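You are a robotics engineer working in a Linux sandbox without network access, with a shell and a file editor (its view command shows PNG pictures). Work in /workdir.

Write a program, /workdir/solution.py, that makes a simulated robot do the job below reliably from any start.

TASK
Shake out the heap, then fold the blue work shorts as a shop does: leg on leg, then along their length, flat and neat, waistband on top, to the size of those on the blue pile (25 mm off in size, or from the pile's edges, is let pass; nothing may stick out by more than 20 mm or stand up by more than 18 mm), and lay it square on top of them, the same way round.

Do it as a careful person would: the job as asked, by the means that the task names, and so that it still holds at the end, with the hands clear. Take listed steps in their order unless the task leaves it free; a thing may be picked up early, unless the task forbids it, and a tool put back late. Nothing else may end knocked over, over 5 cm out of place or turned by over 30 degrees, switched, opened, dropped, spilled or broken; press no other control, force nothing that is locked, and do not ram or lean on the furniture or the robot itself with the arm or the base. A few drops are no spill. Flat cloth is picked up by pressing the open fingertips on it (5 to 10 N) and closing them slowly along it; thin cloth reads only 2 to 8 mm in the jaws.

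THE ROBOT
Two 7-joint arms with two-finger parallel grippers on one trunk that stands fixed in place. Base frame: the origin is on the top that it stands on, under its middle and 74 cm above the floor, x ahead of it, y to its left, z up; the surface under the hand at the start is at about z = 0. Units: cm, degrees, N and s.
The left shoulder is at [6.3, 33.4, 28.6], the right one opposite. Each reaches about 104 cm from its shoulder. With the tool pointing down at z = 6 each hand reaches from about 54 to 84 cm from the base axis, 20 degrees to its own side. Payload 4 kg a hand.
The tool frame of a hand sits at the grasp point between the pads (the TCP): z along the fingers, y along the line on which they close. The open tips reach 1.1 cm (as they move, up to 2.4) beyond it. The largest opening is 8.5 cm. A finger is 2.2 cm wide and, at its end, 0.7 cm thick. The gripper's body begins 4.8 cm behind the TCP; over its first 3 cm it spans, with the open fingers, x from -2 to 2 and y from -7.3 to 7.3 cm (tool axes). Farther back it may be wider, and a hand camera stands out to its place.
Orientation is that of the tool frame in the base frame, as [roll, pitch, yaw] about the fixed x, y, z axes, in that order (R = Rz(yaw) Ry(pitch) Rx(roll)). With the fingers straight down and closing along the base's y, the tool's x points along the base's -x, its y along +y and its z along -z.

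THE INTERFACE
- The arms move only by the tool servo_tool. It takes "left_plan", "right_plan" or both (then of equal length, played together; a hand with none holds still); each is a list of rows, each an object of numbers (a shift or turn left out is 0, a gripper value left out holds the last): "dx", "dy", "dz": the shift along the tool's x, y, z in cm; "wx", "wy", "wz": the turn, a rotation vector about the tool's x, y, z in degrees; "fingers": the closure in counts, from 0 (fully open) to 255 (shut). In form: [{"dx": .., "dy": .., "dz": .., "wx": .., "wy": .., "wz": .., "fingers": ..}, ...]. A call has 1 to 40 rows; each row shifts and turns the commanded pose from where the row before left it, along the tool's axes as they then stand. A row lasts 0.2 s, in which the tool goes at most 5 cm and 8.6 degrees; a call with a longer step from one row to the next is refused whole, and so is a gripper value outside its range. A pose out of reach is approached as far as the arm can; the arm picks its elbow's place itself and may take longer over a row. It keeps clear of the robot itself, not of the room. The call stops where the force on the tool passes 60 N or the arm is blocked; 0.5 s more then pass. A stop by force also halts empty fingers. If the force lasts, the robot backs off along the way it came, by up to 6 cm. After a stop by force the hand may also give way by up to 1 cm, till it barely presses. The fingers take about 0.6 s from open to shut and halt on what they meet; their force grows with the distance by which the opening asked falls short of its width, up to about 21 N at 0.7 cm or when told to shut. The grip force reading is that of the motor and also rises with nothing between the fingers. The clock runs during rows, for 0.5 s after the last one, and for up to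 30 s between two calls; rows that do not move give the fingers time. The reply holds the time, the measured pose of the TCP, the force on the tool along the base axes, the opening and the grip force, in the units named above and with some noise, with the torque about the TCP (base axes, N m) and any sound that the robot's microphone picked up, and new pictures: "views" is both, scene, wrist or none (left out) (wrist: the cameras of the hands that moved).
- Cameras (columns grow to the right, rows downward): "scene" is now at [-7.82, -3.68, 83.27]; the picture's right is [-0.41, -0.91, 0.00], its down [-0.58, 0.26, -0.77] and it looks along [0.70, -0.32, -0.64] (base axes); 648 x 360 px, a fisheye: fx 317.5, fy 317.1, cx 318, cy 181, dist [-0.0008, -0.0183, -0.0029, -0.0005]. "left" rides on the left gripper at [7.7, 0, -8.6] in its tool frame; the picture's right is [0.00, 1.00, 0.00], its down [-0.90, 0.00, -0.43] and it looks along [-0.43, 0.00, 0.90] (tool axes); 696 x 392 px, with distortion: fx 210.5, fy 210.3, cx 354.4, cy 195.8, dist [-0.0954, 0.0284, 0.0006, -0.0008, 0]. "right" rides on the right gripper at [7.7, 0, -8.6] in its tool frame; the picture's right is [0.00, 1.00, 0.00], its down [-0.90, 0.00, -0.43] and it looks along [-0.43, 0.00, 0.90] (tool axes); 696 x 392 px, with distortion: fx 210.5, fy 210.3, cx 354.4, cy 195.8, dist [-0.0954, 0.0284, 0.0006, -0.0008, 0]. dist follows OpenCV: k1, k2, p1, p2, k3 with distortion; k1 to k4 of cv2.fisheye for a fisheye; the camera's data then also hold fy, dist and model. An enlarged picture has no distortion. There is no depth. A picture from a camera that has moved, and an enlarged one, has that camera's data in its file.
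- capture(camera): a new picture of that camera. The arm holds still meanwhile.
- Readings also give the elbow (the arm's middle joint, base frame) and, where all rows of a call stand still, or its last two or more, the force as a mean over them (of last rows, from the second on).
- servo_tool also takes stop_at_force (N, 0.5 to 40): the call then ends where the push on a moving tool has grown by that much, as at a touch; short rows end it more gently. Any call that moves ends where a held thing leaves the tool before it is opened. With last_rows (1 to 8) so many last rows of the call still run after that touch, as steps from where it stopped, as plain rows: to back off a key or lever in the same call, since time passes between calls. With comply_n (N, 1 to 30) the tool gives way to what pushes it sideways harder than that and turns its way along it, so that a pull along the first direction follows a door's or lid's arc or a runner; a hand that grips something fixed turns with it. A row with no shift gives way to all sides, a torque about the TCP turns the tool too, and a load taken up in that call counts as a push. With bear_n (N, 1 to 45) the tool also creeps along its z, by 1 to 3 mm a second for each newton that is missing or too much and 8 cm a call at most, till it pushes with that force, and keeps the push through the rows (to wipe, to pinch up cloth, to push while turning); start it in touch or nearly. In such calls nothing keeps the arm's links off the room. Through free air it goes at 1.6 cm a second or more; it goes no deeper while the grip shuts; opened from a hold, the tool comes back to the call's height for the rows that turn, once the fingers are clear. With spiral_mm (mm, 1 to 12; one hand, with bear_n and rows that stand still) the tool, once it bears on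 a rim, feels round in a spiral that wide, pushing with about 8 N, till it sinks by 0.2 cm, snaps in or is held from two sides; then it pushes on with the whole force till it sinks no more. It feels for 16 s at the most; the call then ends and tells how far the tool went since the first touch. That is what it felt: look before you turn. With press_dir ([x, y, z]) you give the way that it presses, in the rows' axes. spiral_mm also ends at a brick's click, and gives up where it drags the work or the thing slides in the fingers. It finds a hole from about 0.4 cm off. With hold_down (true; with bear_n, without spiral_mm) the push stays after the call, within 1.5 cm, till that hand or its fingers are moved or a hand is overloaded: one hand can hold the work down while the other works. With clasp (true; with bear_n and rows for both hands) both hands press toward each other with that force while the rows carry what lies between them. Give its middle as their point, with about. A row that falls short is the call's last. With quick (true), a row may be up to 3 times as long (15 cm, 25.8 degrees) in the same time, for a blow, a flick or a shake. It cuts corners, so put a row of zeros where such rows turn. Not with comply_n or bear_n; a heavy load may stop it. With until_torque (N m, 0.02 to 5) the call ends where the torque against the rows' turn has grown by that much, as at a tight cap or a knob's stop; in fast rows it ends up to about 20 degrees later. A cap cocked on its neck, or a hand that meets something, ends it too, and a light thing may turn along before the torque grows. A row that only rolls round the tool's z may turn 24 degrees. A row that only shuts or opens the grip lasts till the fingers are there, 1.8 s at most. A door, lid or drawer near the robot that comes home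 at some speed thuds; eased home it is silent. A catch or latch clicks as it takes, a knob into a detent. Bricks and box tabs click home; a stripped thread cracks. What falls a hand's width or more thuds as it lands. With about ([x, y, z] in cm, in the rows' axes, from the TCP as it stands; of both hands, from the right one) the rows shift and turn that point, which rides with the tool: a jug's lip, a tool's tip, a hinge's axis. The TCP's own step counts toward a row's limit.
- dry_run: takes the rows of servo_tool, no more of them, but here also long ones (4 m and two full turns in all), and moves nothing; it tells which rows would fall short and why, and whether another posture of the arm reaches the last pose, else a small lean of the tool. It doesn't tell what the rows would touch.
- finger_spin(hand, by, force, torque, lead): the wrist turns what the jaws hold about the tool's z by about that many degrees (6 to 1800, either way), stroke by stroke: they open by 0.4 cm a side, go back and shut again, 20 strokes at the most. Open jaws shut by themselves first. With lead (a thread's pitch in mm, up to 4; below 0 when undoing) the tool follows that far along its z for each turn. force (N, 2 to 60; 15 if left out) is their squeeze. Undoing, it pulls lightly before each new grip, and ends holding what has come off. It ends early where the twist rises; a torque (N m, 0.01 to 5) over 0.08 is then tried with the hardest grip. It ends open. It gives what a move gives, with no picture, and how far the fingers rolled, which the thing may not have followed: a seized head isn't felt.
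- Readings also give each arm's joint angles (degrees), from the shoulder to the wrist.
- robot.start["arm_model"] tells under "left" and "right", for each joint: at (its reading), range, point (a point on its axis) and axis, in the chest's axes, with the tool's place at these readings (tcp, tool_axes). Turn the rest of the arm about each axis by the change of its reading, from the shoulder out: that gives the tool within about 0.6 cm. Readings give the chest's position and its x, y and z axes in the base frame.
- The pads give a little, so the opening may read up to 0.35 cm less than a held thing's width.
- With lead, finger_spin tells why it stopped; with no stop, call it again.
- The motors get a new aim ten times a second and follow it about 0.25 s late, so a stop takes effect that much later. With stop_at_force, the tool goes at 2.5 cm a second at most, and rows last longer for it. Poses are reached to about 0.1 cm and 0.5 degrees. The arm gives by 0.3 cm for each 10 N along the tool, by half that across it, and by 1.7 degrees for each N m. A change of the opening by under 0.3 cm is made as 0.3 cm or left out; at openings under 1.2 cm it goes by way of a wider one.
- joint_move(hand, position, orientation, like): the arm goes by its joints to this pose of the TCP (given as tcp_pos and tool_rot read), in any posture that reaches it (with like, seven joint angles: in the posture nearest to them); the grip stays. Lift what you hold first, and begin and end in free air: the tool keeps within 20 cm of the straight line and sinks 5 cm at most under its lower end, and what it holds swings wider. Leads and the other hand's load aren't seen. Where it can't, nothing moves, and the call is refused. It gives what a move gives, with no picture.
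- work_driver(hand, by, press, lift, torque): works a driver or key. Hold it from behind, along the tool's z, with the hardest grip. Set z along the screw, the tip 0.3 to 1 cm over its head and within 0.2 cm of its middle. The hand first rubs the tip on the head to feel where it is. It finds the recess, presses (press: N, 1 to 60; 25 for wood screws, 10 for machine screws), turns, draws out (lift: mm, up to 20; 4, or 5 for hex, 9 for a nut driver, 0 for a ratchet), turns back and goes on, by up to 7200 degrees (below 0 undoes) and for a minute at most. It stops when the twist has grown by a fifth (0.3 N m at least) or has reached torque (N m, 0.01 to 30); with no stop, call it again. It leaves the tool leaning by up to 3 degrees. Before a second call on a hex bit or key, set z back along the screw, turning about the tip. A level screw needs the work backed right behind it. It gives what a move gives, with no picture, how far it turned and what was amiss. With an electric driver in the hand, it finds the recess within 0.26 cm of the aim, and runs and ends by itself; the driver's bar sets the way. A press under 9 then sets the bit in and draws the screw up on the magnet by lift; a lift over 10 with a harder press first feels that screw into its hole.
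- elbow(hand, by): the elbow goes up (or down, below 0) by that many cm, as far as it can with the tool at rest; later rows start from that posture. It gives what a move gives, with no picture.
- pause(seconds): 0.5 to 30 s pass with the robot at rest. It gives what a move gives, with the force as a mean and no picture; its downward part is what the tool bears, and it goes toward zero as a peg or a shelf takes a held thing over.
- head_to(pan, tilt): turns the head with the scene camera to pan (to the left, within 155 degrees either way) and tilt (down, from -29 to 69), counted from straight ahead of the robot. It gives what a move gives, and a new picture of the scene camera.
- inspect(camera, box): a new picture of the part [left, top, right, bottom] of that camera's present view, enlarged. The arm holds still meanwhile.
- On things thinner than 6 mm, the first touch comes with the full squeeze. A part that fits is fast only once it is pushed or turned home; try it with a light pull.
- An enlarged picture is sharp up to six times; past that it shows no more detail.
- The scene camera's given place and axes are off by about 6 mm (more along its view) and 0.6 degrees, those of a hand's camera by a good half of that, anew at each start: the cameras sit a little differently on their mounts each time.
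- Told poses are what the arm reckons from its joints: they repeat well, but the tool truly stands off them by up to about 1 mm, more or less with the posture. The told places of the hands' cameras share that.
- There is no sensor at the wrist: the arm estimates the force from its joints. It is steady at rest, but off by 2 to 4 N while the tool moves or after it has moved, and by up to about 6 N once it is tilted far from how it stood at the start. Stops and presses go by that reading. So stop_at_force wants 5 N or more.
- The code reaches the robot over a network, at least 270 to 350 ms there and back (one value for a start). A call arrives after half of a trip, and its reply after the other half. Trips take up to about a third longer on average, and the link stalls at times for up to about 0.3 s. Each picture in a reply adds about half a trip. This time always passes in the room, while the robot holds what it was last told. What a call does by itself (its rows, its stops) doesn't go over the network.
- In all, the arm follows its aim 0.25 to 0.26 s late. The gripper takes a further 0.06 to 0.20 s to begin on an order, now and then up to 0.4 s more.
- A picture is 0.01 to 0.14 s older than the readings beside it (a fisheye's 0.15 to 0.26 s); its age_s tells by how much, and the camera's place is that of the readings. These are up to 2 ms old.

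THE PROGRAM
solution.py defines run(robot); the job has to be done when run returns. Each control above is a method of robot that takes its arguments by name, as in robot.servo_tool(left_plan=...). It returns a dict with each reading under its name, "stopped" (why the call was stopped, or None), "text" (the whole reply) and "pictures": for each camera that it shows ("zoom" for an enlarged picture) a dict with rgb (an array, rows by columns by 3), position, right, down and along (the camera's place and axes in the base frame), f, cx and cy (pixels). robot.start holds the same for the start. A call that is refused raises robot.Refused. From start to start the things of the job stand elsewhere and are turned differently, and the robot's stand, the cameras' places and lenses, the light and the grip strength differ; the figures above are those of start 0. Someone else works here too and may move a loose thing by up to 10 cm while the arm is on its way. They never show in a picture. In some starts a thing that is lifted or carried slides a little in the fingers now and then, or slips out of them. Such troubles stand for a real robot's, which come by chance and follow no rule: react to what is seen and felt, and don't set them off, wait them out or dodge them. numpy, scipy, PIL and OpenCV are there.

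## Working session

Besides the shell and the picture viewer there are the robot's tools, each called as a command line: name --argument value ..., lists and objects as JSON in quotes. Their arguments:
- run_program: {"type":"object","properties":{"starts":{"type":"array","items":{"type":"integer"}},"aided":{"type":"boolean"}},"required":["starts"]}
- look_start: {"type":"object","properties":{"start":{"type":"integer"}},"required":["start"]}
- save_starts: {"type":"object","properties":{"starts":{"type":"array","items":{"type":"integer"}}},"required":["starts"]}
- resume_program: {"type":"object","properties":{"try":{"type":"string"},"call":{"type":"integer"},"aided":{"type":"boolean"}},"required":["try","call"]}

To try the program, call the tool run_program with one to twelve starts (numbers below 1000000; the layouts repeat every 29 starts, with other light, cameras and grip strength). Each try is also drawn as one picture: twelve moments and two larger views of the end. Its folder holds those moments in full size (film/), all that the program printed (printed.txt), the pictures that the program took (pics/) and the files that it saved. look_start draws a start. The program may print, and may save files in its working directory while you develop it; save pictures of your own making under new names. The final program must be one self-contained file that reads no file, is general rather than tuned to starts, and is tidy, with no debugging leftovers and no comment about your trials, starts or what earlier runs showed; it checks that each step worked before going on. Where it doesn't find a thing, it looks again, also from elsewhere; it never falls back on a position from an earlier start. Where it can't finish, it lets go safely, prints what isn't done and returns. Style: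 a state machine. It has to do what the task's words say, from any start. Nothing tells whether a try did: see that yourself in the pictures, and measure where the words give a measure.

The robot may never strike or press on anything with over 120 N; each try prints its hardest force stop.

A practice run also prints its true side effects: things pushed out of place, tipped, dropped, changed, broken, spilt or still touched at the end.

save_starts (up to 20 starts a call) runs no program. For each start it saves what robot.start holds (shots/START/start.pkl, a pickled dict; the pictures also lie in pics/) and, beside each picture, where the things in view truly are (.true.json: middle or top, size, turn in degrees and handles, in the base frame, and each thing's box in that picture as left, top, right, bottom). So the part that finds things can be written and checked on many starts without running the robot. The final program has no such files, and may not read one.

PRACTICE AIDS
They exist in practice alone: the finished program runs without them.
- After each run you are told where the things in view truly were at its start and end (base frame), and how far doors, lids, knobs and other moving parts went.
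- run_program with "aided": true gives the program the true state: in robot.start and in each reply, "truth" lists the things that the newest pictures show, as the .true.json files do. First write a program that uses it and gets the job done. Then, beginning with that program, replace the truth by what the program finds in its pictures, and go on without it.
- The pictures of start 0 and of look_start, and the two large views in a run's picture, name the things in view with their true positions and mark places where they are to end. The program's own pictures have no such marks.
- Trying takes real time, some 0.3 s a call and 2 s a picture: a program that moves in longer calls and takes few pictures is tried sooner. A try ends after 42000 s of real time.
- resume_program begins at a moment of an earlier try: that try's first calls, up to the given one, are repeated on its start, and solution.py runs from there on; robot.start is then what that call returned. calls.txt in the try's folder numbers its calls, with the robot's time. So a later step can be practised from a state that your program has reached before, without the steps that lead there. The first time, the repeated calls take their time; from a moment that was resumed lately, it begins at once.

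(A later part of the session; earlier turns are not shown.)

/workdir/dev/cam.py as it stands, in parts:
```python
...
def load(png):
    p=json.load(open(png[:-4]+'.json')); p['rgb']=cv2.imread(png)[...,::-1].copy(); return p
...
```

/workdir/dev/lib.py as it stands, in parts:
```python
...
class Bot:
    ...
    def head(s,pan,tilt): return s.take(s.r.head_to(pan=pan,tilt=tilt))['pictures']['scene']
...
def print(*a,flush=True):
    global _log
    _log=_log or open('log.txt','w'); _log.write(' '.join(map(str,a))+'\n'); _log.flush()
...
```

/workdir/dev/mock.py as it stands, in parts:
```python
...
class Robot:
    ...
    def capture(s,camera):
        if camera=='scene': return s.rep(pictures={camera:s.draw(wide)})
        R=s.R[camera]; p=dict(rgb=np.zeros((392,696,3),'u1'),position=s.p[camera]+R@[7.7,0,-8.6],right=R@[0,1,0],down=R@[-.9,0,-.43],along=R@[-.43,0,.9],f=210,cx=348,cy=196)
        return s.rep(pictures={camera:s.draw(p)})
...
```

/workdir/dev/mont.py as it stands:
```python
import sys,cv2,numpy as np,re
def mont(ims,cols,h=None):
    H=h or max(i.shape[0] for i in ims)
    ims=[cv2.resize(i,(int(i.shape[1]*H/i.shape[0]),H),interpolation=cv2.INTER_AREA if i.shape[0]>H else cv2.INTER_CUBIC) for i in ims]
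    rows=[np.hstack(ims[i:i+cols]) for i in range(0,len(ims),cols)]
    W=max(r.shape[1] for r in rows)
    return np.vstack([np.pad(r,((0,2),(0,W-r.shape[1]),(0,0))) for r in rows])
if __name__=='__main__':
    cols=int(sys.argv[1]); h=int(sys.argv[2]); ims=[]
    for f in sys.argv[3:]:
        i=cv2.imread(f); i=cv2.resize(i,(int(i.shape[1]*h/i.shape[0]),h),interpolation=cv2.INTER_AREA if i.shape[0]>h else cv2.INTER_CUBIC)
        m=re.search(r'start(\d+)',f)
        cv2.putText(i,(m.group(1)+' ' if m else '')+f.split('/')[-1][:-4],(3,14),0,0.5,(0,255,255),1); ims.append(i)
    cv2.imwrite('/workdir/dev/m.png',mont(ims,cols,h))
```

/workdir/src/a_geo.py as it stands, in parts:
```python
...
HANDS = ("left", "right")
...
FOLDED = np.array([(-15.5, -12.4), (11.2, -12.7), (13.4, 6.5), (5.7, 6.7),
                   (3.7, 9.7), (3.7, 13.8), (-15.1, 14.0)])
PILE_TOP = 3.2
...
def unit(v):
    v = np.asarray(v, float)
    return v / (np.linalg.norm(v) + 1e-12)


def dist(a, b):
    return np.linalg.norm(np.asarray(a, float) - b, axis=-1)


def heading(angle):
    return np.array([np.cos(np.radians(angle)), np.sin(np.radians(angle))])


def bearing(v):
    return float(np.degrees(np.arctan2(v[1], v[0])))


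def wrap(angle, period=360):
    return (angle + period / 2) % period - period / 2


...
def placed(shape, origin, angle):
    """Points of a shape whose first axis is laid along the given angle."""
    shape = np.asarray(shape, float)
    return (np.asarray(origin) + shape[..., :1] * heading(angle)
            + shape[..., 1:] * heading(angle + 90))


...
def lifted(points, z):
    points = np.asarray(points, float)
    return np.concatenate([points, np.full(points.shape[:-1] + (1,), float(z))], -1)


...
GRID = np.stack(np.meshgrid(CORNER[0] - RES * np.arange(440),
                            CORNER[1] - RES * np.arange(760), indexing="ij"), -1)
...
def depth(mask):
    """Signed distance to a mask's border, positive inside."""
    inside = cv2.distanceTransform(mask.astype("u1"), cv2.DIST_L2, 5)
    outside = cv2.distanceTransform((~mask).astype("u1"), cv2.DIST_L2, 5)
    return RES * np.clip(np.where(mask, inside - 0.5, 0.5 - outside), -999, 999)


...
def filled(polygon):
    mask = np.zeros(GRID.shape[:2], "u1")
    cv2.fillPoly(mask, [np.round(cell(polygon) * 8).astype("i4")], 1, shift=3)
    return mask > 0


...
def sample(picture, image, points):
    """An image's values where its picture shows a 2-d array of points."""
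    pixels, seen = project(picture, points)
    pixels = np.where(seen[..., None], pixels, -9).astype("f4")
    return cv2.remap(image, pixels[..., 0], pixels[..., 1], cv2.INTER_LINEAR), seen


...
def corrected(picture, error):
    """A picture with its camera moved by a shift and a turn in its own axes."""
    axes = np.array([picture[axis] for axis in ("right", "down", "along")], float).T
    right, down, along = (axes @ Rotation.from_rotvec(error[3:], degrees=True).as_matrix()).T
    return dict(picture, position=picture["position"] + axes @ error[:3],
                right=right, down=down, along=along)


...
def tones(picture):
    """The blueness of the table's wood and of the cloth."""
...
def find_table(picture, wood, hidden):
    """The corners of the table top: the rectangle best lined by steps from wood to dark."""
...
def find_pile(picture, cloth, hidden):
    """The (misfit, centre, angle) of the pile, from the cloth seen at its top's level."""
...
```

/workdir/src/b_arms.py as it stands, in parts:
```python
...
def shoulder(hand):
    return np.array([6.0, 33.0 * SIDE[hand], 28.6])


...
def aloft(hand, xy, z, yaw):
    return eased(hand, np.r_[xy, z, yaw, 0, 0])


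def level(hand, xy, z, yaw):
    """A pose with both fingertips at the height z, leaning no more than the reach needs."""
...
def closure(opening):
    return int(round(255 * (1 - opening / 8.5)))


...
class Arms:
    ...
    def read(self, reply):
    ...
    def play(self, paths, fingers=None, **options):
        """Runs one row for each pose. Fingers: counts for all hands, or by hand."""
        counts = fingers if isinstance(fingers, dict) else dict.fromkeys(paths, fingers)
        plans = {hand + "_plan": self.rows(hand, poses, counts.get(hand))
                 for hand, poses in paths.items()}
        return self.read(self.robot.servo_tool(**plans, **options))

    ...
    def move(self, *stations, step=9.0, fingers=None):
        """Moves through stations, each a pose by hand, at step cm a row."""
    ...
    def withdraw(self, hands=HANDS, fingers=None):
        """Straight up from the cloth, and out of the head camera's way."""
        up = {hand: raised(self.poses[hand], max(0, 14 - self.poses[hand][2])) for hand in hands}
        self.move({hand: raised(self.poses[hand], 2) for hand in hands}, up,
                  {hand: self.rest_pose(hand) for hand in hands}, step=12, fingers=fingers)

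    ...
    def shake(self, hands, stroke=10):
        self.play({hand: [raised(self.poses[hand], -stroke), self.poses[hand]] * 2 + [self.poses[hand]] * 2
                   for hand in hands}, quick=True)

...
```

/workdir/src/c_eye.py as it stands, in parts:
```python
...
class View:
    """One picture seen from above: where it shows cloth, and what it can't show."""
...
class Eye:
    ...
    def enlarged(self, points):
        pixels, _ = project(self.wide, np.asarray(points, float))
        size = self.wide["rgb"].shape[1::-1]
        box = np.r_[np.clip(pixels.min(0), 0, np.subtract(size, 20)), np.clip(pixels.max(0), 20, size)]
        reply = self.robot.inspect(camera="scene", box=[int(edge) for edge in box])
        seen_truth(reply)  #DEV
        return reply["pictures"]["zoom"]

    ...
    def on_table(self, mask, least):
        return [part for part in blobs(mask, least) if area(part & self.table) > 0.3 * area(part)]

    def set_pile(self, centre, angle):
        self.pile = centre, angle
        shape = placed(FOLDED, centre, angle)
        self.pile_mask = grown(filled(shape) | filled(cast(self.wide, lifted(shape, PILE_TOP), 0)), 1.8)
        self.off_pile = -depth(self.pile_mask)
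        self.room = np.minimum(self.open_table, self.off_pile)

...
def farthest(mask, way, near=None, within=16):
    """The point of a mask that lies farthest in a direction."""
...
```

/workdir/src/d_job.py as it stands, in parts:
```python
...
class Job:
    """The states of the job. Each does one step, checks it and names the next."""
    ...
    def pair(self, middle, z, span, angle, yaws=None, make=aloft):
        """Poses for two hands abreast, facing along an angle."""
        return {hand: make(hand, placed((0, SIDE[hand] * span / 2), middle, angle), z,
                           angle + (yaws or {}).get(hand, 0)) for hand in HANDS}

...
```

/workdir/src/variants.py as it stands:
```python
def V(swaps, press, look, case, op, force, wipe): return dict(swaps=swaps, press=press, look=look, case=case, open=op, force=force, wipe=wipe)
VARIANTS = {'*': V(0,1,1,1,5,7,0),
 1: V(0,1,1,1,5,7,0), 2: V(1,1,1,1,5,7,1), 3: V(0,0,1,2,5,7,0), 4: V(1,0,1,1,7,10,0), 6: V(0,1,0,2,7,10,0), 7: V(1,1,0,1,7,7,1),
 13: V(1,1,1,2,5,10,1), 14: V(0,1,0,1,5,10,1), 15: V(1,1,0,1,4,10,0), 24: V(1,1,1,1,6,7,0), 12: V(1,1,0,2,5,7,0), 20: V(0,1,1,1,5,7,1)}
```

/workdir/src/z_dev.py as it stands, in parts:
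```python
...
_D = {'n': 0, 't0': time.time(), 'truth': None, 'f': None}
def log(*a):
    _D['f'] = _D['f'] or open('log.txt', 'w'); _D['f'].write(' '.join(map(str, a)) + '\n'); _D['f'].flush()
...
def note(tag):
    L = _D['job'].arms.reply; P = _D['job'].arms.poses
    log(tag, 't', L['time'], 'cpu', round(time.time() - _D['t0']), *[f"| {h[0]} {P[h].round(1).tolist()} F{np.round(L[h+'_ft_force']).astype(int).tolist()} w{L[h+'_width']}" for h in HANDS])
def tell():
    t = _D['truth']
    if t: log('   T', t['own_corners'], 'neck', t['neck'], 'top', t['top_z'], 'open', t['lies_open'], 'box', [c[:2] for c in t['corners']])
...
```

View /workdir/dev/m.png

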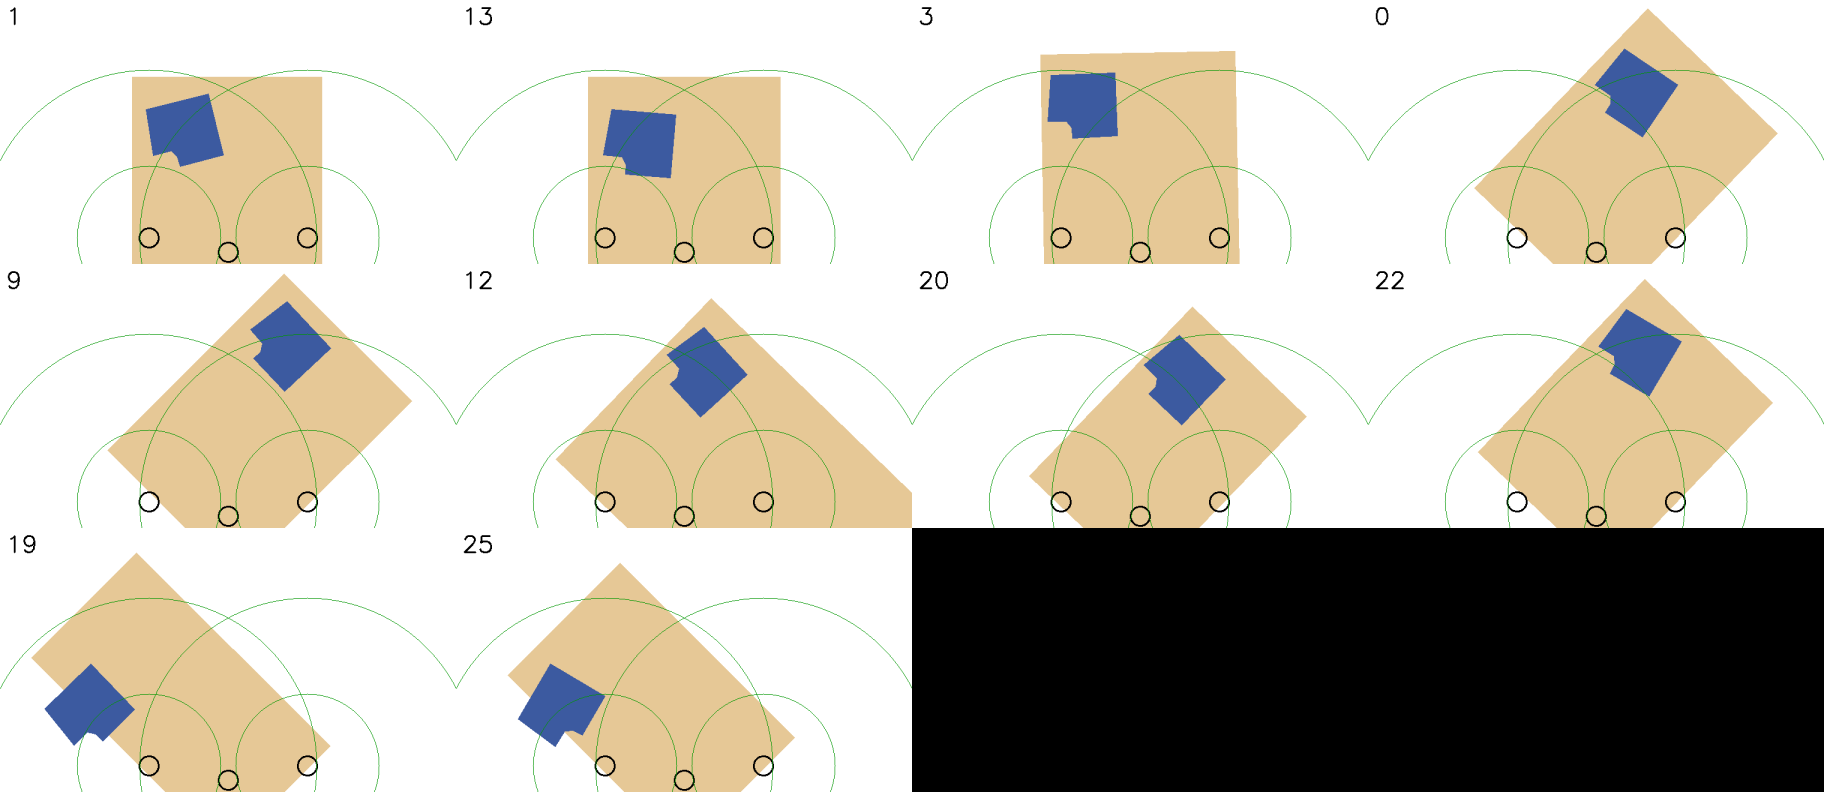

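```bash
cd /workdir; for r in 004_start1 005_start1 006_start1 007_start1 007_start2 007_start13; do echo $r; ls runs/$r/pics | grep png | tr '\n' ' '; echo; grep -n -i -E "waist|lay|spread" runs/$r/printed.txt | cut -c1-150 | head -8; done
```

```text
004_start1
000_left.png 000_right.png 000_scene.png 002_scene.png 003_zoom.png 004_left.png 004_right.png 005_zoom.png 006_zoom.png 008_left.png 008_right.png 009_zoom.png 010_zoom.png 
005_start1
000_left.png 000_right.png 000_scene.png 003_scene.png 004_zoom.png 005_zoom.png 006_left.png 006_right.png 008_zoom.png 009_zoom.png 
006_start1
000_left.png 000_right.png 000_scene.png 005_scene.png 006_right.png 008_right.png 008_scene.png 009_right.png 009_scene.png 010_right.png 010_scene.png 011_scene.png 012_right.png 012_scene.png 013_scene.png 014_right.png 014_scene.png 
007_start1
000_left.png 000_right.png 000_scene.png 005_scene.png 009_scene.png 010_scene.png 011_scene.png 012_scene.png 013_zoom.png 
007_start2
000_left.png 000_right.png 000_scene.png 005_scene.png 007_right.png 009_left.png 009_right.png 009_scene.png 010_scene.png 011_scene.png 012_zoom.png 013_left.png 
007_start13
000_left.png 000_right.png 000_scene.png 005_scene.png 009_left.png 009_right.png 009_scene.png 010_scene.png 011_scene.png 012_zoom.png 013_left.png 
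```

```bash
cd /workdir; python3 dev/mont.py 4 400 runs/005_start1/pics/00[4589]_zoom.png runs/007_start1/pics/013_zoom.png runs/007_start2/pics/012_zoom.png runs/007_start13/pics/012_zoom.png runs/007_start1/pics/010_scene.png runs/007_start2/pics/010_scene.png runs/011_start14/b?.png; cat runs/007_start1/printed.txt | cut -c1-200 | head -30
```

```text
A 0.0
pinch n 5 cpu 149 t 25.7 | l [46.22, -7.18, 4.21] F[-1.7, -3.1, 8.9] w1.12 g19.9 | r [53.05, -30.89, 3.24] F[1.3, -0.3, 7.6] w0.95 g20.3
short right [ 45. -20.  60.] [ 44.18 -17.17  59.38]
short left [45. 20. 60.] [44.58 17.26 59.46]
up n 6 cpu 212 t 29.7 | l [44.58, 17.26, 59.46] F[0.2, -30.5, -2.1] w0.88 g19.8 | r [44.18, -17.17, 59.38] F[2.5, 27.8, 0.3] w0.82 g17.5
   T {'centre': [46.9, 1.8, 50.1], 'top_z': 64.4, 'own_corners': [[43.6, 22.8, 43.2], [38.0, -16.0, 32.3], [42.2, -16.9, 51.0], [45.9, 18.5, 51.6]], 'lies_open': 0.15, 'neck': [43.6, 2.1, 49.0]}
shake n 7 cpu 243 t 32.4 | l [44.49, 17.05, 59.36] F[0.5, -30.7, -1.9] w0.88 g20.0 | r [44.28, -17.43, 59.44] F[1.3, 26.9, -0.1] w0.82 g17.4
   T {'centre': [46.5, 1.3, 49.7], 'top_z': 64.2, 'own_corners': [[40.8, 21.6, 43.0], [39.6, -17.7, 32.0], [42.3, -17.3, 51.1], [44.8, 17.7, 51.4]], 'lies_open': 0.13, 'neck': [43.3, 1.8, 49.1]}
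STOP stopped in row 8 (left hand): the arm was blocked; the commanded pose is now the measured one
stretch n 8 cpu 269 t 35.0 | l [43.03, 16.76, 58.88] F[-0.1, -13.6, -1.7] w0.75 g16.8 | r [43.07, -16.97, 59.15] F[0.3, 10.0, 0.6] w0.61 g13.7
   T {'centre': [45.0, 1.3, 49.0], 'top_z': 63.7, 'own_corners': [[39.1, 21.6, 42.7], [36.7, -18.3, 32.0], [40.6, -16.8, 50.9], [43.1, 17.3, 50.9]], 'lies_open': 0.14, 'neck': [41.6, 1.8, 48.2]}
```

View /workdir/dev/m.png

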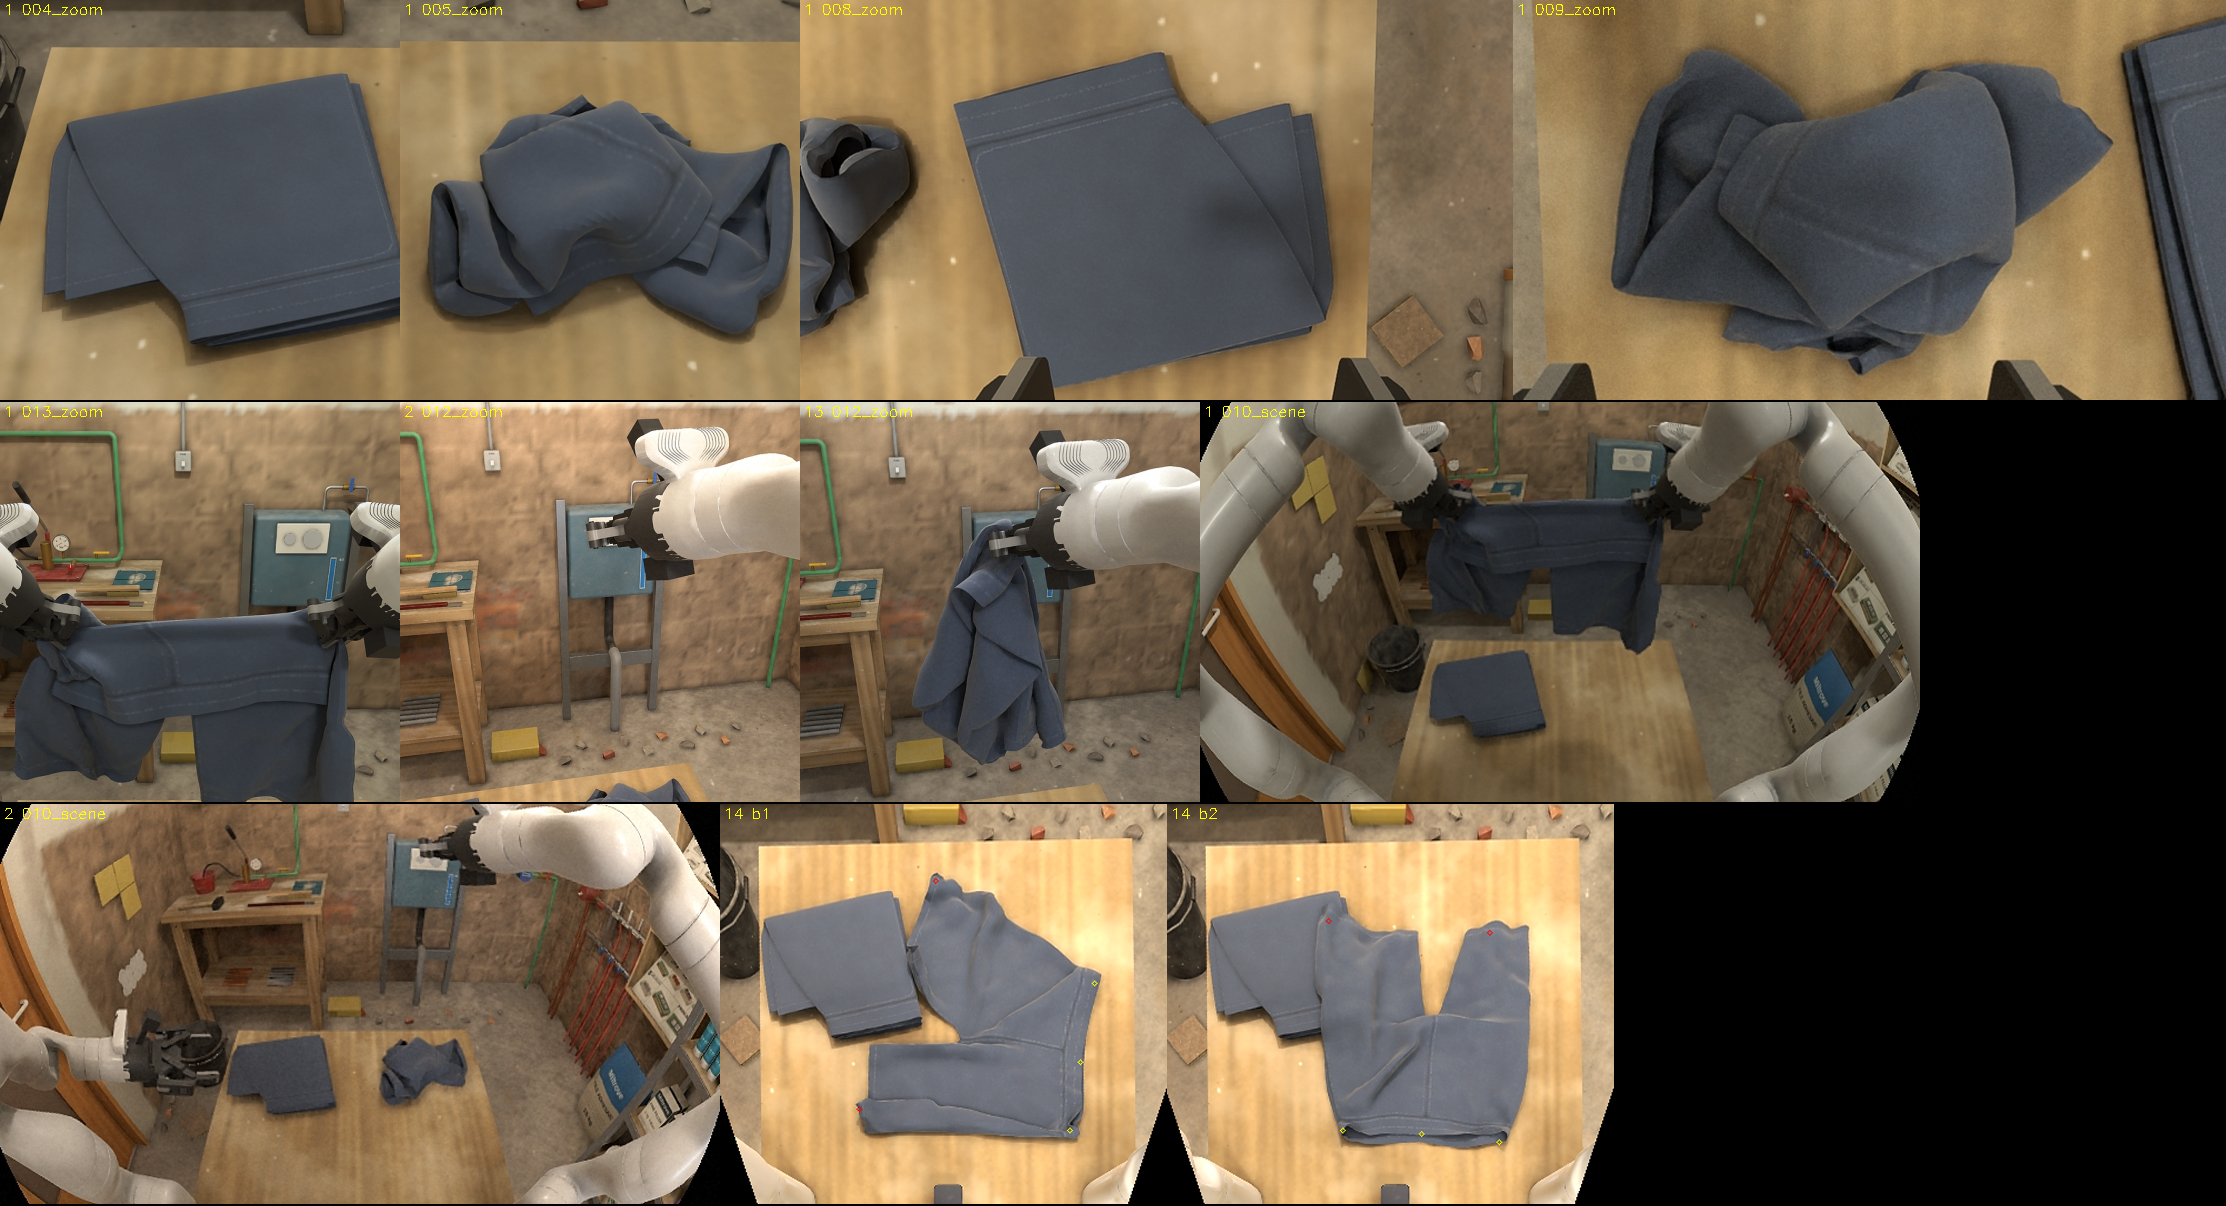

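```bash
cd /workdir; python3 - <<'E'
import json,glob
f=sorted(glob.glob('shots/1/pics/*.true.json')); print(f)
for t in json.load(open([x for x in f if 'scene' in x][0])) if True else []:
    print(t)
E
cat dev/cam.py | head -40
```

```text
['shots/1/pics/000_left.true.json', 'shots/1/pics/000_right.true.json', 'shots/1/pics/000_scene.true.json']
time_s
things
import numpy as np, cv2, json
def project(p, P):
    P=np.asarray(P,float); d=P-np.asarray(p['position'])
    x=d@np.asarray(p['right']); y=d@np.asarray(p['down']); z=d@np.asarray(p['along'])
    k=p.get('dist'); f=p['f']; fy=p.get('fy',f)
    if k is not None and p.get('model')=='fisheye':
        r=np.hypot(x,y)+1e-9; t=np.arctan2(r,z); t2=t*t
        td=t*(1+k[0]*t2+k[1]*t2**2+k[2]*t2**3+k[3]*t2**4)
        u=x/r*td; v=y/r*td; ok=t<1.15
    else:
        ok=z>0.5; z=np.where(ok,z,1); u=x/z; v=y/z
        if k is not None:
            r2=u*u+v*v; ok&=r2<5
            g=1+k[0]*r2+k[1]*r2**2+k[4]*r2**3
            u,v=u*g+2*k[2]*u*v+k[3]*(r2+2*u*u), v*g+k[2]*(r2+2*v*v)+2*k[3]*u*v
    return np.stack([u*f+p['cx'], v*fy+p['cy']],-1), ok
def topdown(p, x0,x1,y0,y1,res=0.2,z=0.0):
    xs=np.arange(x1,x0,-res); ys=np.arange(y1,y0,-res)
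    X,Y=np.meshgrid(xs,ys,indexing='ij')
    uv,ok=project(p,np.stack([X,Y,np.full_like(X,z)],-1))
    uv[~ok]=-10
    return cv2.remap(p['rgb'],uv[...,0].astype('f4'),uv[...,1].astype('f4'),cv2.INTER_CUBIC)
def load(png):
    p=json.load(open(png[:-4]+'.json')); p['rgb']=cv2.imread(png)[...,::-1].copy(); return p
def ray(p,uv):
    uv=np.asarray(uv,float).reshape(-1,1,2); K=np.array([[p['f'],0,p['cx']],[0,p.get('fy',p['f']),p['cy']],[0,0,1]])
    k=p.get('dist')
    if k is None: n=(uv[:,0]-[p['cx'],p['cy']])/p['f']
    elif p['model']=='fisheye': n=cv2.fisheye.undistortPoints(uv,K,np.array(k))[:,0]
    else: n=cv2.undistortPointsIter(uv,K,np.array(k),None,None,(3,30,1e-6))[:,0]
    d=n[:,:1]*np.array(p['right'])+n[:,1:]*np.array(p['down'])+np.array(p['along'])
    return d/np.linalg.norm(d,axis=1)[:,None]
def tri(obs):
    A=np.zeros((3,3));b=np.zeros(3)
    for p,uv in obs:
        d=ray(p,uv)[0]; M=np.eye(3)-np.outer(d,d); A+=M; b+=M@np.array(p['position'])
    return np.linalg.solve(A,b)
def onz(p,uv,z):
    d=ray(p,uv); o=np.array(p['position']); return o+d*((z-o[2])/d[:,2])[:,None]
```

```bash
cd /workdir; python3 - <<'E'
import json,glob,sys
sys.path.insert(0,'dev'); import cam
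exec(open('src/a_geo.py').read())
T=json.load(open('shots/1/pics/000_scene.true.json'))['things']
for t in T: print(t)
p=cam.load('runs/005_start1/pics/008_zoom.png')
c,a=np.array([50.1,20.1]),105
U,V=np.meshgrid(np.arange(20,-20,-0.05),np.arange(-20,20,0.05))
im,_=sample(p,p['rgb'],lifted(placed(np.stack([U,V],-1),c,a),3.2))
im=np.clip(im*1.5,0,255).astype('u1')
q=lambda u,v:(int((20-u)*20),int((v+20)*20))
cv2.rectangle(im,q(15.85,-13.9),q(-15.85,13.9),(255,0,0),1)
cv2.polylines(im,[np.array([q(*x) for x in FOLDED])],True,(0,255,0),1)
cv2.imwrite('dev/m.png',im[...,::-1])
E
```

```text
{'name': 'blue work shorts', 'centre': [51.6, -17.5, 3.2], 'corners': [[58.3, -8.8, 1.5], [43.2, -4.5, 1.0], [41.3, -29.0, 1.7], [56.7, -33.4, 4.3]], 'top_z': 9.5, 'own_corners': [[47.2, -13.1, 0.1], [48.0, -24.2, 0.1], [45.5, -25.6, 2.6], [43.0, -12.3, 0.5]], 'lies_open': 0.2, 'neck': [49.8, -25.9, 4.5], 'box': [210, 101, 303, 177]}
{'name': 'folded blue work shorts', 'centre': [50.1, 20.1, 2.4], 'size': [31.7, 27.8, 1.6], 'yaw': 105.0, 'tilt': 0, 'foot_top_z': [1.6, 3.2], 'box': [106, 138, 212, 244]}
{'name': 'folded blue work shorts', 'centre': [52.0, 19.7, 0.8], 'size': [31.7, 27.8, 1.6], 'yaw': 102.0, 'tilt': 0, 'foot_top_z': [-0.3, 1.8], 'box': [129, 139, 213, 238]}
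```

View /workdir/dev/m.png

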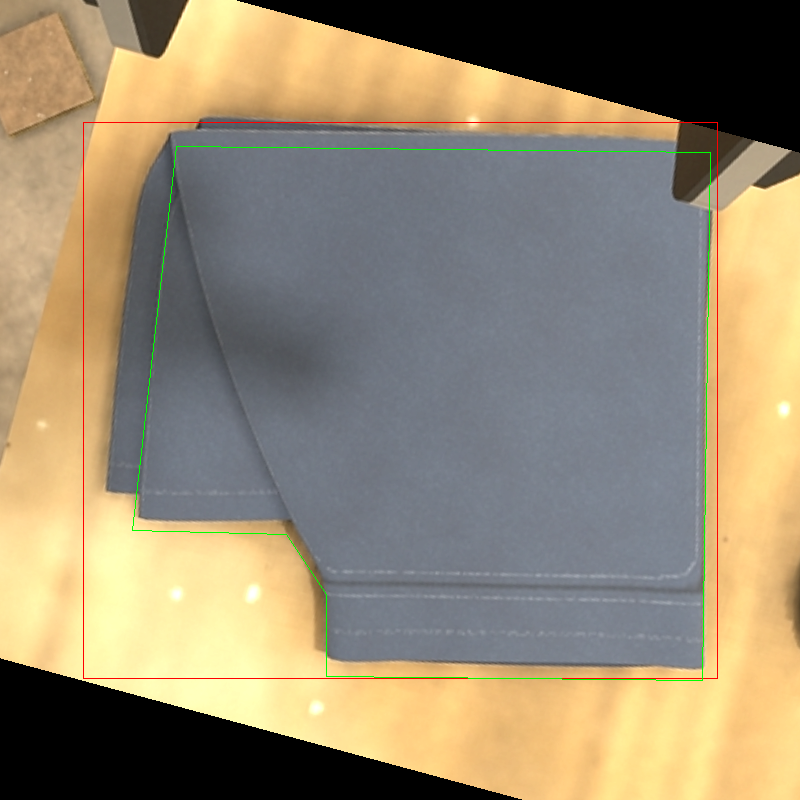

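```bash
cd /workdir; sed -n 28,36p runs/013_start2/calls.txt; mkdir -p exp; cat > exp/head.py <<'E'

# ---- experiment harness
import pickle, sys
sys.path.insert(0, '/workdir/dev'); import cam
def restore(robot, run_dir):
    job = Job(robot); _D['job'] = job; eye = job.eye
    f = run_dir + '/eye.pkl'
    if not os.path.exists(f):
        txt = open(run_dir + '/log.txt').read().split('\n')
        eye.error = np.array([l for l in txt if l.startswith('calib')][0].split('[')[1].strip(']').split(), float)
        eye.wide = cam.load(run_dir + '/pics/014_scene.png')
        pic = corrected(eye.wide, eye.error); wood, eye.tone = tones(pic)
        hidden = View(pic, eye.tone, [], 0).hidden
        eye.table = filled(find_table(pic, wood, hidden)); eye.open_table = depth(eye.table & ~hidden)
        v = View(pic, eye.tone, [], PILE_TOP)
        eye.set_pile(*find_pile(pic, sum(eye.on_table(v.cloth, 150)) > 0, v.hidden)[1:])
        pickle.dump({k: x for k, x in vars(eye).items() if k not in ('robot', 'arms')}, open(f, 'wb'))
    vars(eye).update(pickle.load(open(f, 'rb')))
    return job
def snap(job, tag, centre, r, z=0.0):
    p = job.eye.enlarged(np.r_[centre, z] + r * np.r_[np.eye(3)[:2], -np.eye(3)[:2]]); _D['n'] += 1
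    cv2.imwrite('v%02d_%s.jpg' % (_D['n'], tag), p['rgb'][..., ::-1]); note(tag); tell(); return p
def corner(i): return np.array(_D['truth']['own_corners'][i][:2])
def _run(robot): exp(robot)
E
cat > exp/mk.sh <<'E'
cd /workdir; cat src/a_geo.py src/b_arms.py src/c_eye.py src/d_job.py src/z_dev.py src/variants.py exp/head.py exp/$1.py > solution.py; python3 -m py_compile solution.py
E
cat > exp/x1.py <<'E'
def exp(robot):
    job = restore(robot, '/workdir/runs/013_start2'); arms = job.arms
    span = 57.5; o = np.array([22., -15.])
    def above(u, z, sp=span): return job.pair(placed((u, 0), o, 0), z, sp, 0)
    arms.move(above(14, 54)); arms.shake(HANDS)
    snap(job, 'hang', (36, -15), 40, 30)
    arms.move(above(-1, 48), above(0, 44), above(22, 23), step=6)
    snap(job, 'half', (42, -15), 36)
    last = above(43, 2); last['left'] = level('left', last['left'][:2], 3.2 + 1.0, 0)
    arms.move(above(38, 8), last, step=6)
    snap(job, 'laid', (45, -15), 36)
E
sh exp/mk.sh x1
```

```text
28 75.6 s inspect
29 79.3 s servo_tool
30 84.5 s servo_tool
31 88.0 s servo_tool
32 91.2 s servo_tool
33 92.3 s servo_tool
34 95.3 s servo_tool
35 99.0 s servo_tool
36 100.6 s servo_tool
```

resume_program --try "013_start2" --call 33 --aided true

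```text
start 2: the program ran to its end; ended at 105 s after 7 calls; force stops 0; side effects: work shorts is still touched; picture: runs/014_start2/film.png
truly, at the start (base frame, cm): blue work shorts middle [60.0, -19.2, 3.2], its own corners (two of the hem, then the upper outer ends) [[54.3, -16.6, 0.1], [58.9, -26.7, 0.1], [57.1, -28.9, 2.6], [50.1, -17.3, 0.5]], the middle of its top edge [61.2, -27.7, 4.5], 19% lying open; folded blue work shorts middle [57.2, 22.9, 2.4], turned 102.0 degrees; folded blue work shorts middle [58.9, 22.6, 0.8], turned 100.0 degrees
truly, at the end (base frame, cm): blue work shorts middle [56.2, -14.2, 1.9], its own corners (two of the hem, then the upper outer ends) [[64.5, 13.9, 5.0], [64.4, -43.3, 2.0], [46.6, -30.8, 0.1], [43.1, -2.8, 0.4]], the middle of its top edge [38.9, -15.2, 0.2], 48% lying open; folded blue work shorts middle [57.2, 22.9, 2.4], turned 102.0 degrees; folded blue work shorts middle [58.9, 22.6, 0.8], turned 100.0 degrees
```

```bash
cd /workdir; cut -c1-200 runs/014_start2/log.txt; cat runs/014_start2/calls.txt | tail -9; python3 dev/mont.py 3 520 runs/014_start2/v*.jpg
```

```text
hang t 98.4 cpu 609 | l [36.0, 13.6, 53.9, -0.2, 12.3, -8.0] F[-1, -2, -2] w0.49 | r [35.8, -43.8, 54.0, -0.2, 14.0, -5.5] F[0, 2, -2] w0.43
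   T [[35.4, 13.7, 54.1], [35.2, -43.9, 53.7], [40.1, -31.5, 18.4], [41.4, -0.6, 18.7]] neck [34.8, -15.8, 19.5] top 57.6 open 0.16 box [[38.2, -44.9], [39.3, 13.8], [33.0, 14.9], [32.6, -43.8]]
half t 101.8 cpu 642 | l [44.1, 13.8, 23.0, 0.2, 0.0, -0.1] F[-1, -4, -1] w0.49 | r [44.0, -43.7, 23.0, -0.3, -0.0, -0.2] F[-1, 4, -2] w0.43
   T [[43.6, 13.9, 23.3], [43.4, -43.7, 22.9], [46.7, -30.8, 0.3], [42.9, -3.0, 0.1]] neck [38.4, -16.3, 0.2] top 26.5 open 0.21 box [[48.7, 12.7], [41.5, 14.8], [41.1, -43.8], [47.0, -43.7]]
laid t 104.5 cpu 672 | l [65.0, 13.8, 4.6, -0.0, 0.2, -0.2] F[-5, -4, 6] w0.49 | r [65.1, -43.4, 2.0, -0.0, 0.1, -0.1] F[0, 4, -2] w0.43
   T [[64.5, 13.9, 5.0], [64.4, -43.3, 2.0], [46.6, -30.8, 0.1], [43.1, -2.8, 0.4]] neck [38.9, -15.2, 0.2] top 7.1 open 0.49 box [[68.0, -43.4], [68.4, 13.9], [47.5, 4.0], [42.5, -33.1]]
32 91.2 s servo_tool
33 92.3 s servo_tool
34 95.5 s servo_tool
35 98.4 s servo_tool
36 98.8 s inspect
37 101.8 s servo_tool
38 102.1 s inspect
39 104.5 s servo_tool
40 104.8 s inspect
```

View /workdir/dev/m.png

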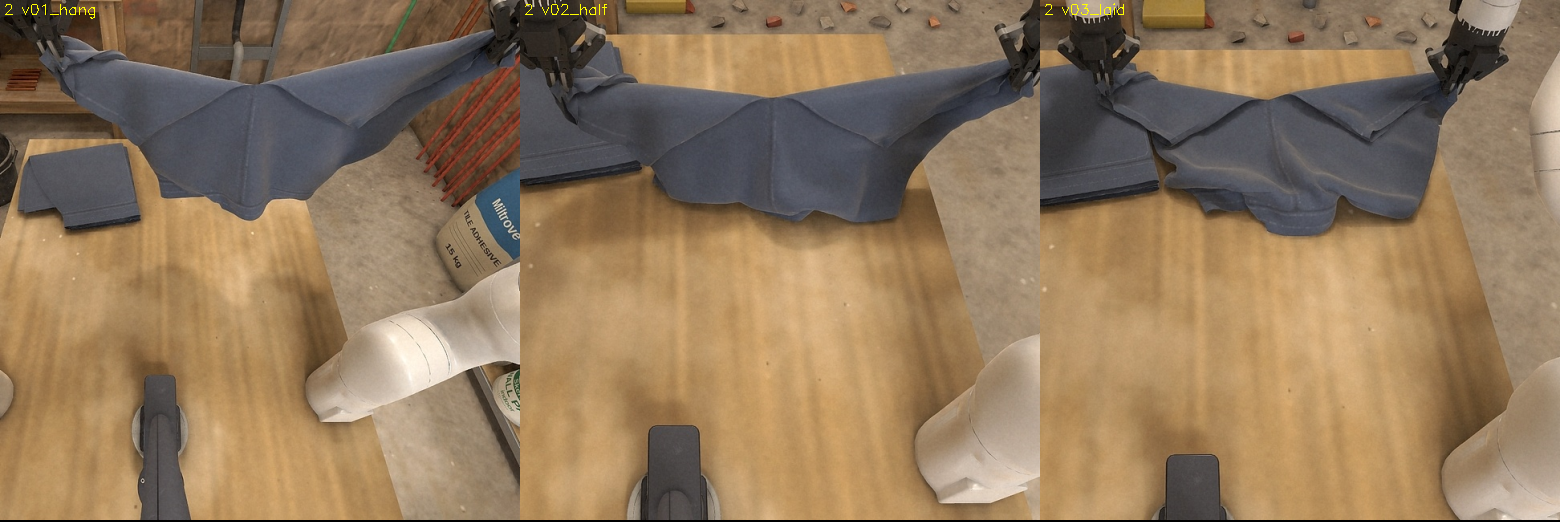

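```bash
cd /workdir; cat >> exp/head.py <<'E'
def find_corner(mask, way, near=None, within=16):
    apex = farthest(mask, way, near, within)
    for _ in range(2):
        inward = unit(GRID[mask & (dist(GRID, apex) < 6)].mean(0) - apex)
        apex = farthest(mask, -inward, apex, 4)
    return apex, bearing(inward)
def near_yaw(hand, xy, yaw):
    out = bearing(xy - shoulder(hand)[:2]); return out + wrap(yaw - out, 180)
def wrist(job, hand, tag):
    p = job.robot.capture(camera=hand)['pictures'][hand]; _D['n'] += 1
    cv2.imwrite('v%02d_%s.jpg' % (_D['n'], tag), p['rgb'][..., ::-1])
E
cat > exp/x2.py <<'E'
def exp(robot):
    job = restore(robot, '/workdir/runs/013_start2'); arms = job.arms; eye = job.eye
    o = np.array([22., -9.]); th = -10
    def above(u, z, sp=51): return job.pair(placed((u, 0), o, th), z, sp, th)
    arms.move(above(14, 54)); arms.shake(HANDS)
    snap(job, 'hang', (36, -10), 40, 30)
    arms.move(above(-4, 48), above(-4, 44), above(8, 38), above(36, 13), above(42, 9), step=6)
    snap(job, 'laid', (42, -12), 36)
    # left corner down on the wood
    P = np.array([60., -5.]); inw = 180 + 10
    y = near_yaw('left', P, inw)
    arms.move({'left': aloft('left', P + 8 * heading(inw), 12, y)}, {'left': level('left', P, 0.9, y)}, step=4)
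    snap(job, 'down', P, 14)
    arms.play({'left': [arms.poses['left']] * 3}, closure(5))
    arms.withdraw(['left'])
    snap(job, 'rel', P, 14)
    snap(job, 'all', (42, -12), 36)
E
sh exp/mk.sh x2
```

```text
(no output)
```

resume_program --try "013_start2" --call 33 --aided true

```text
start 2: the program ran to its end; ended at 114 s after 11 calls; force stops 0; side effects: work shorts is still touched; picture: runs/015_start2/film.png
truly, at the start (base frame, cm): blue work shorts middle [60.0, -19.2, 3.2], its own corners (two of the hem, then the upper outer ends) [[54.3, -16.6, 0.1], [58.9, -26.7, 0.1], [57.1, -28.9, 2.6], [50.1, -17.3, 0.5]], the middle of its top edge [61.2, -27.7, 4.5], 19% lying open; folded blue work shorts middle [57.2, 22.9, 2.4], turned 102.0 degrees; folded blue work shorts middle [58.9, 22.6, 0.8], turned 100.0 degrees
truly, at the end (base frame, cm): blue work shorts middle [20.1, -35.1, 15.1], its own corners (two of the hem, then the upper outer ends) [[35.9, -25.2, 1.4], [15.9, -33.9, 48.7], [12.9, -33.9, 7.8], [25.2, -35.6, 0.9]], the middle of its top edge [20.9, -46.6, 0.4], 16% lying open
```

```bash
cd /workdir; cat > exp/see.sh <<'E'
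cd /workdir; d=$(ls -d runs/* | tail -1); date; echo $d; sed -E 's/ box .*//' $d/log.txt | cut -c1-190; tail -${3:-3} $d/calls.txt | tr '\n' ';'; python3 dev/mont.py ${1:-3} ${2:-480} $d/v*.jpg
E
sh exp/see.sh
```

```text
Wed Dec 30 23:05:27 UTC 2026
runs/015_start2
hang t 98.5 cpu 67 | l [40.1, 13.7, 53.8, -9.9, 12.8, -6.9] F[-2, -2, -2] w0.49 | r [31.3, -36.7, 54.1, -10.2, 16.6, -2.5] F[1, 0, -4] w0.43
   T [[39.6, 13.8, 54.1], [30.7, -36.6, 53.8], [35.9, -31.3, 15.6], [45.3, 3.3, 15.9]] neck [37.7, -12.0, 14.6] top 57.7 open 0.14
SHORT left [ 67.8   8.8   9.  -10.    0.    0. ] [ 22.5  16.8  48.  -10.1   4.6  -4.5] [-4.7, -16.1, -28.2, 81.0, -10.3, 107.0, -16.4]
SHORT right [ 58.9 -41.4   9.  -10.    0.    0. ] [ 16.6 -34.   48.9 -10.    2.6  -0.3] [-2.8, -25.6, 0.9, 85.7, 0.6, 117.3, -6.1]
laid t 101.7 cpu 96 | l [22.5, 16.8, 48.0, -10.1, 4.6, -4.5] F[-2, -3, 0] w0.43 | r [16.6, -34.0, 48.9, -10.0, 2.6, -0.3] F[0, 1, -2] w0.43
   T [[22.0, 17.0, 48.3], [16.0, -33.9, 48.7], [22.1, -28.9, 9.7], [29.2, 6.3, 9.7]] neck [23.0, -9.6, 8.5] top 52.2 open 0.17
SHORT left [60.  -5.   0.9 10.   0.   0. ] [58.5 -7.   2.3  8.4 -1.6 -2.5] [24.8, 65.6, -31.1, 51.3, 27.2, 68.7, -57.6]
down t 106.7 cpu 147 | l [58.5, -7.0, 2.3, 8.4, -1.6, -2.5] F[-20, -12, 23] w0.59 | r [17.2, -33.5, 48.0, -9.2, 1.8, 0.4] F[18, 12, -22] w0.49
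   T [[58.0, -6.8, 2.8], [16.5, -33.4, 47.9], [17.7, -35.6, 7.8], [27.0, -13.4, 0.9]] neck [25.1, -29.5, 0.6] top 50.6 open 0.2
rel t 112.8 cpu 199 | l [34.2, 50.0, 33.1, -0.2, 0.0, 0.1] F[0, 0, 1] w5.0 | r [16.6, -34.0, 48.8, -10.0, 2.0, -0.3] F[0, -1, -2] w0.43
   T [[35.9, -25.2, 1.4], [15.9, -33.9, 48.7], [12.2, -34.7, 7.9], [25.2, -35.6, 0.9]] neck [20.9, -46.6, 0.4] top 51.5 open 0.16
all t 112.8 cpu 204 | l [34.2, 50.0, 33.1, -0.2, 0.0, 0.1] F[0, 0, 1] w5.0 | r [16.6, -34.0, 48.8, -10.0, 2.0, -0.3] F[0, -1, -2] w0.43
   T [[35.9, -25.2, 1.4], [15.9, -33.9, 48.7], [12.7, -34.4, 7.8], [25.2, -35.6, 0.9]] neck [21.0, -46.4, 0.4] top 51.5 open 0.16
42 112.8 s servo_tool;43 113.1 s inspect;44 113.6 s inspect;
```

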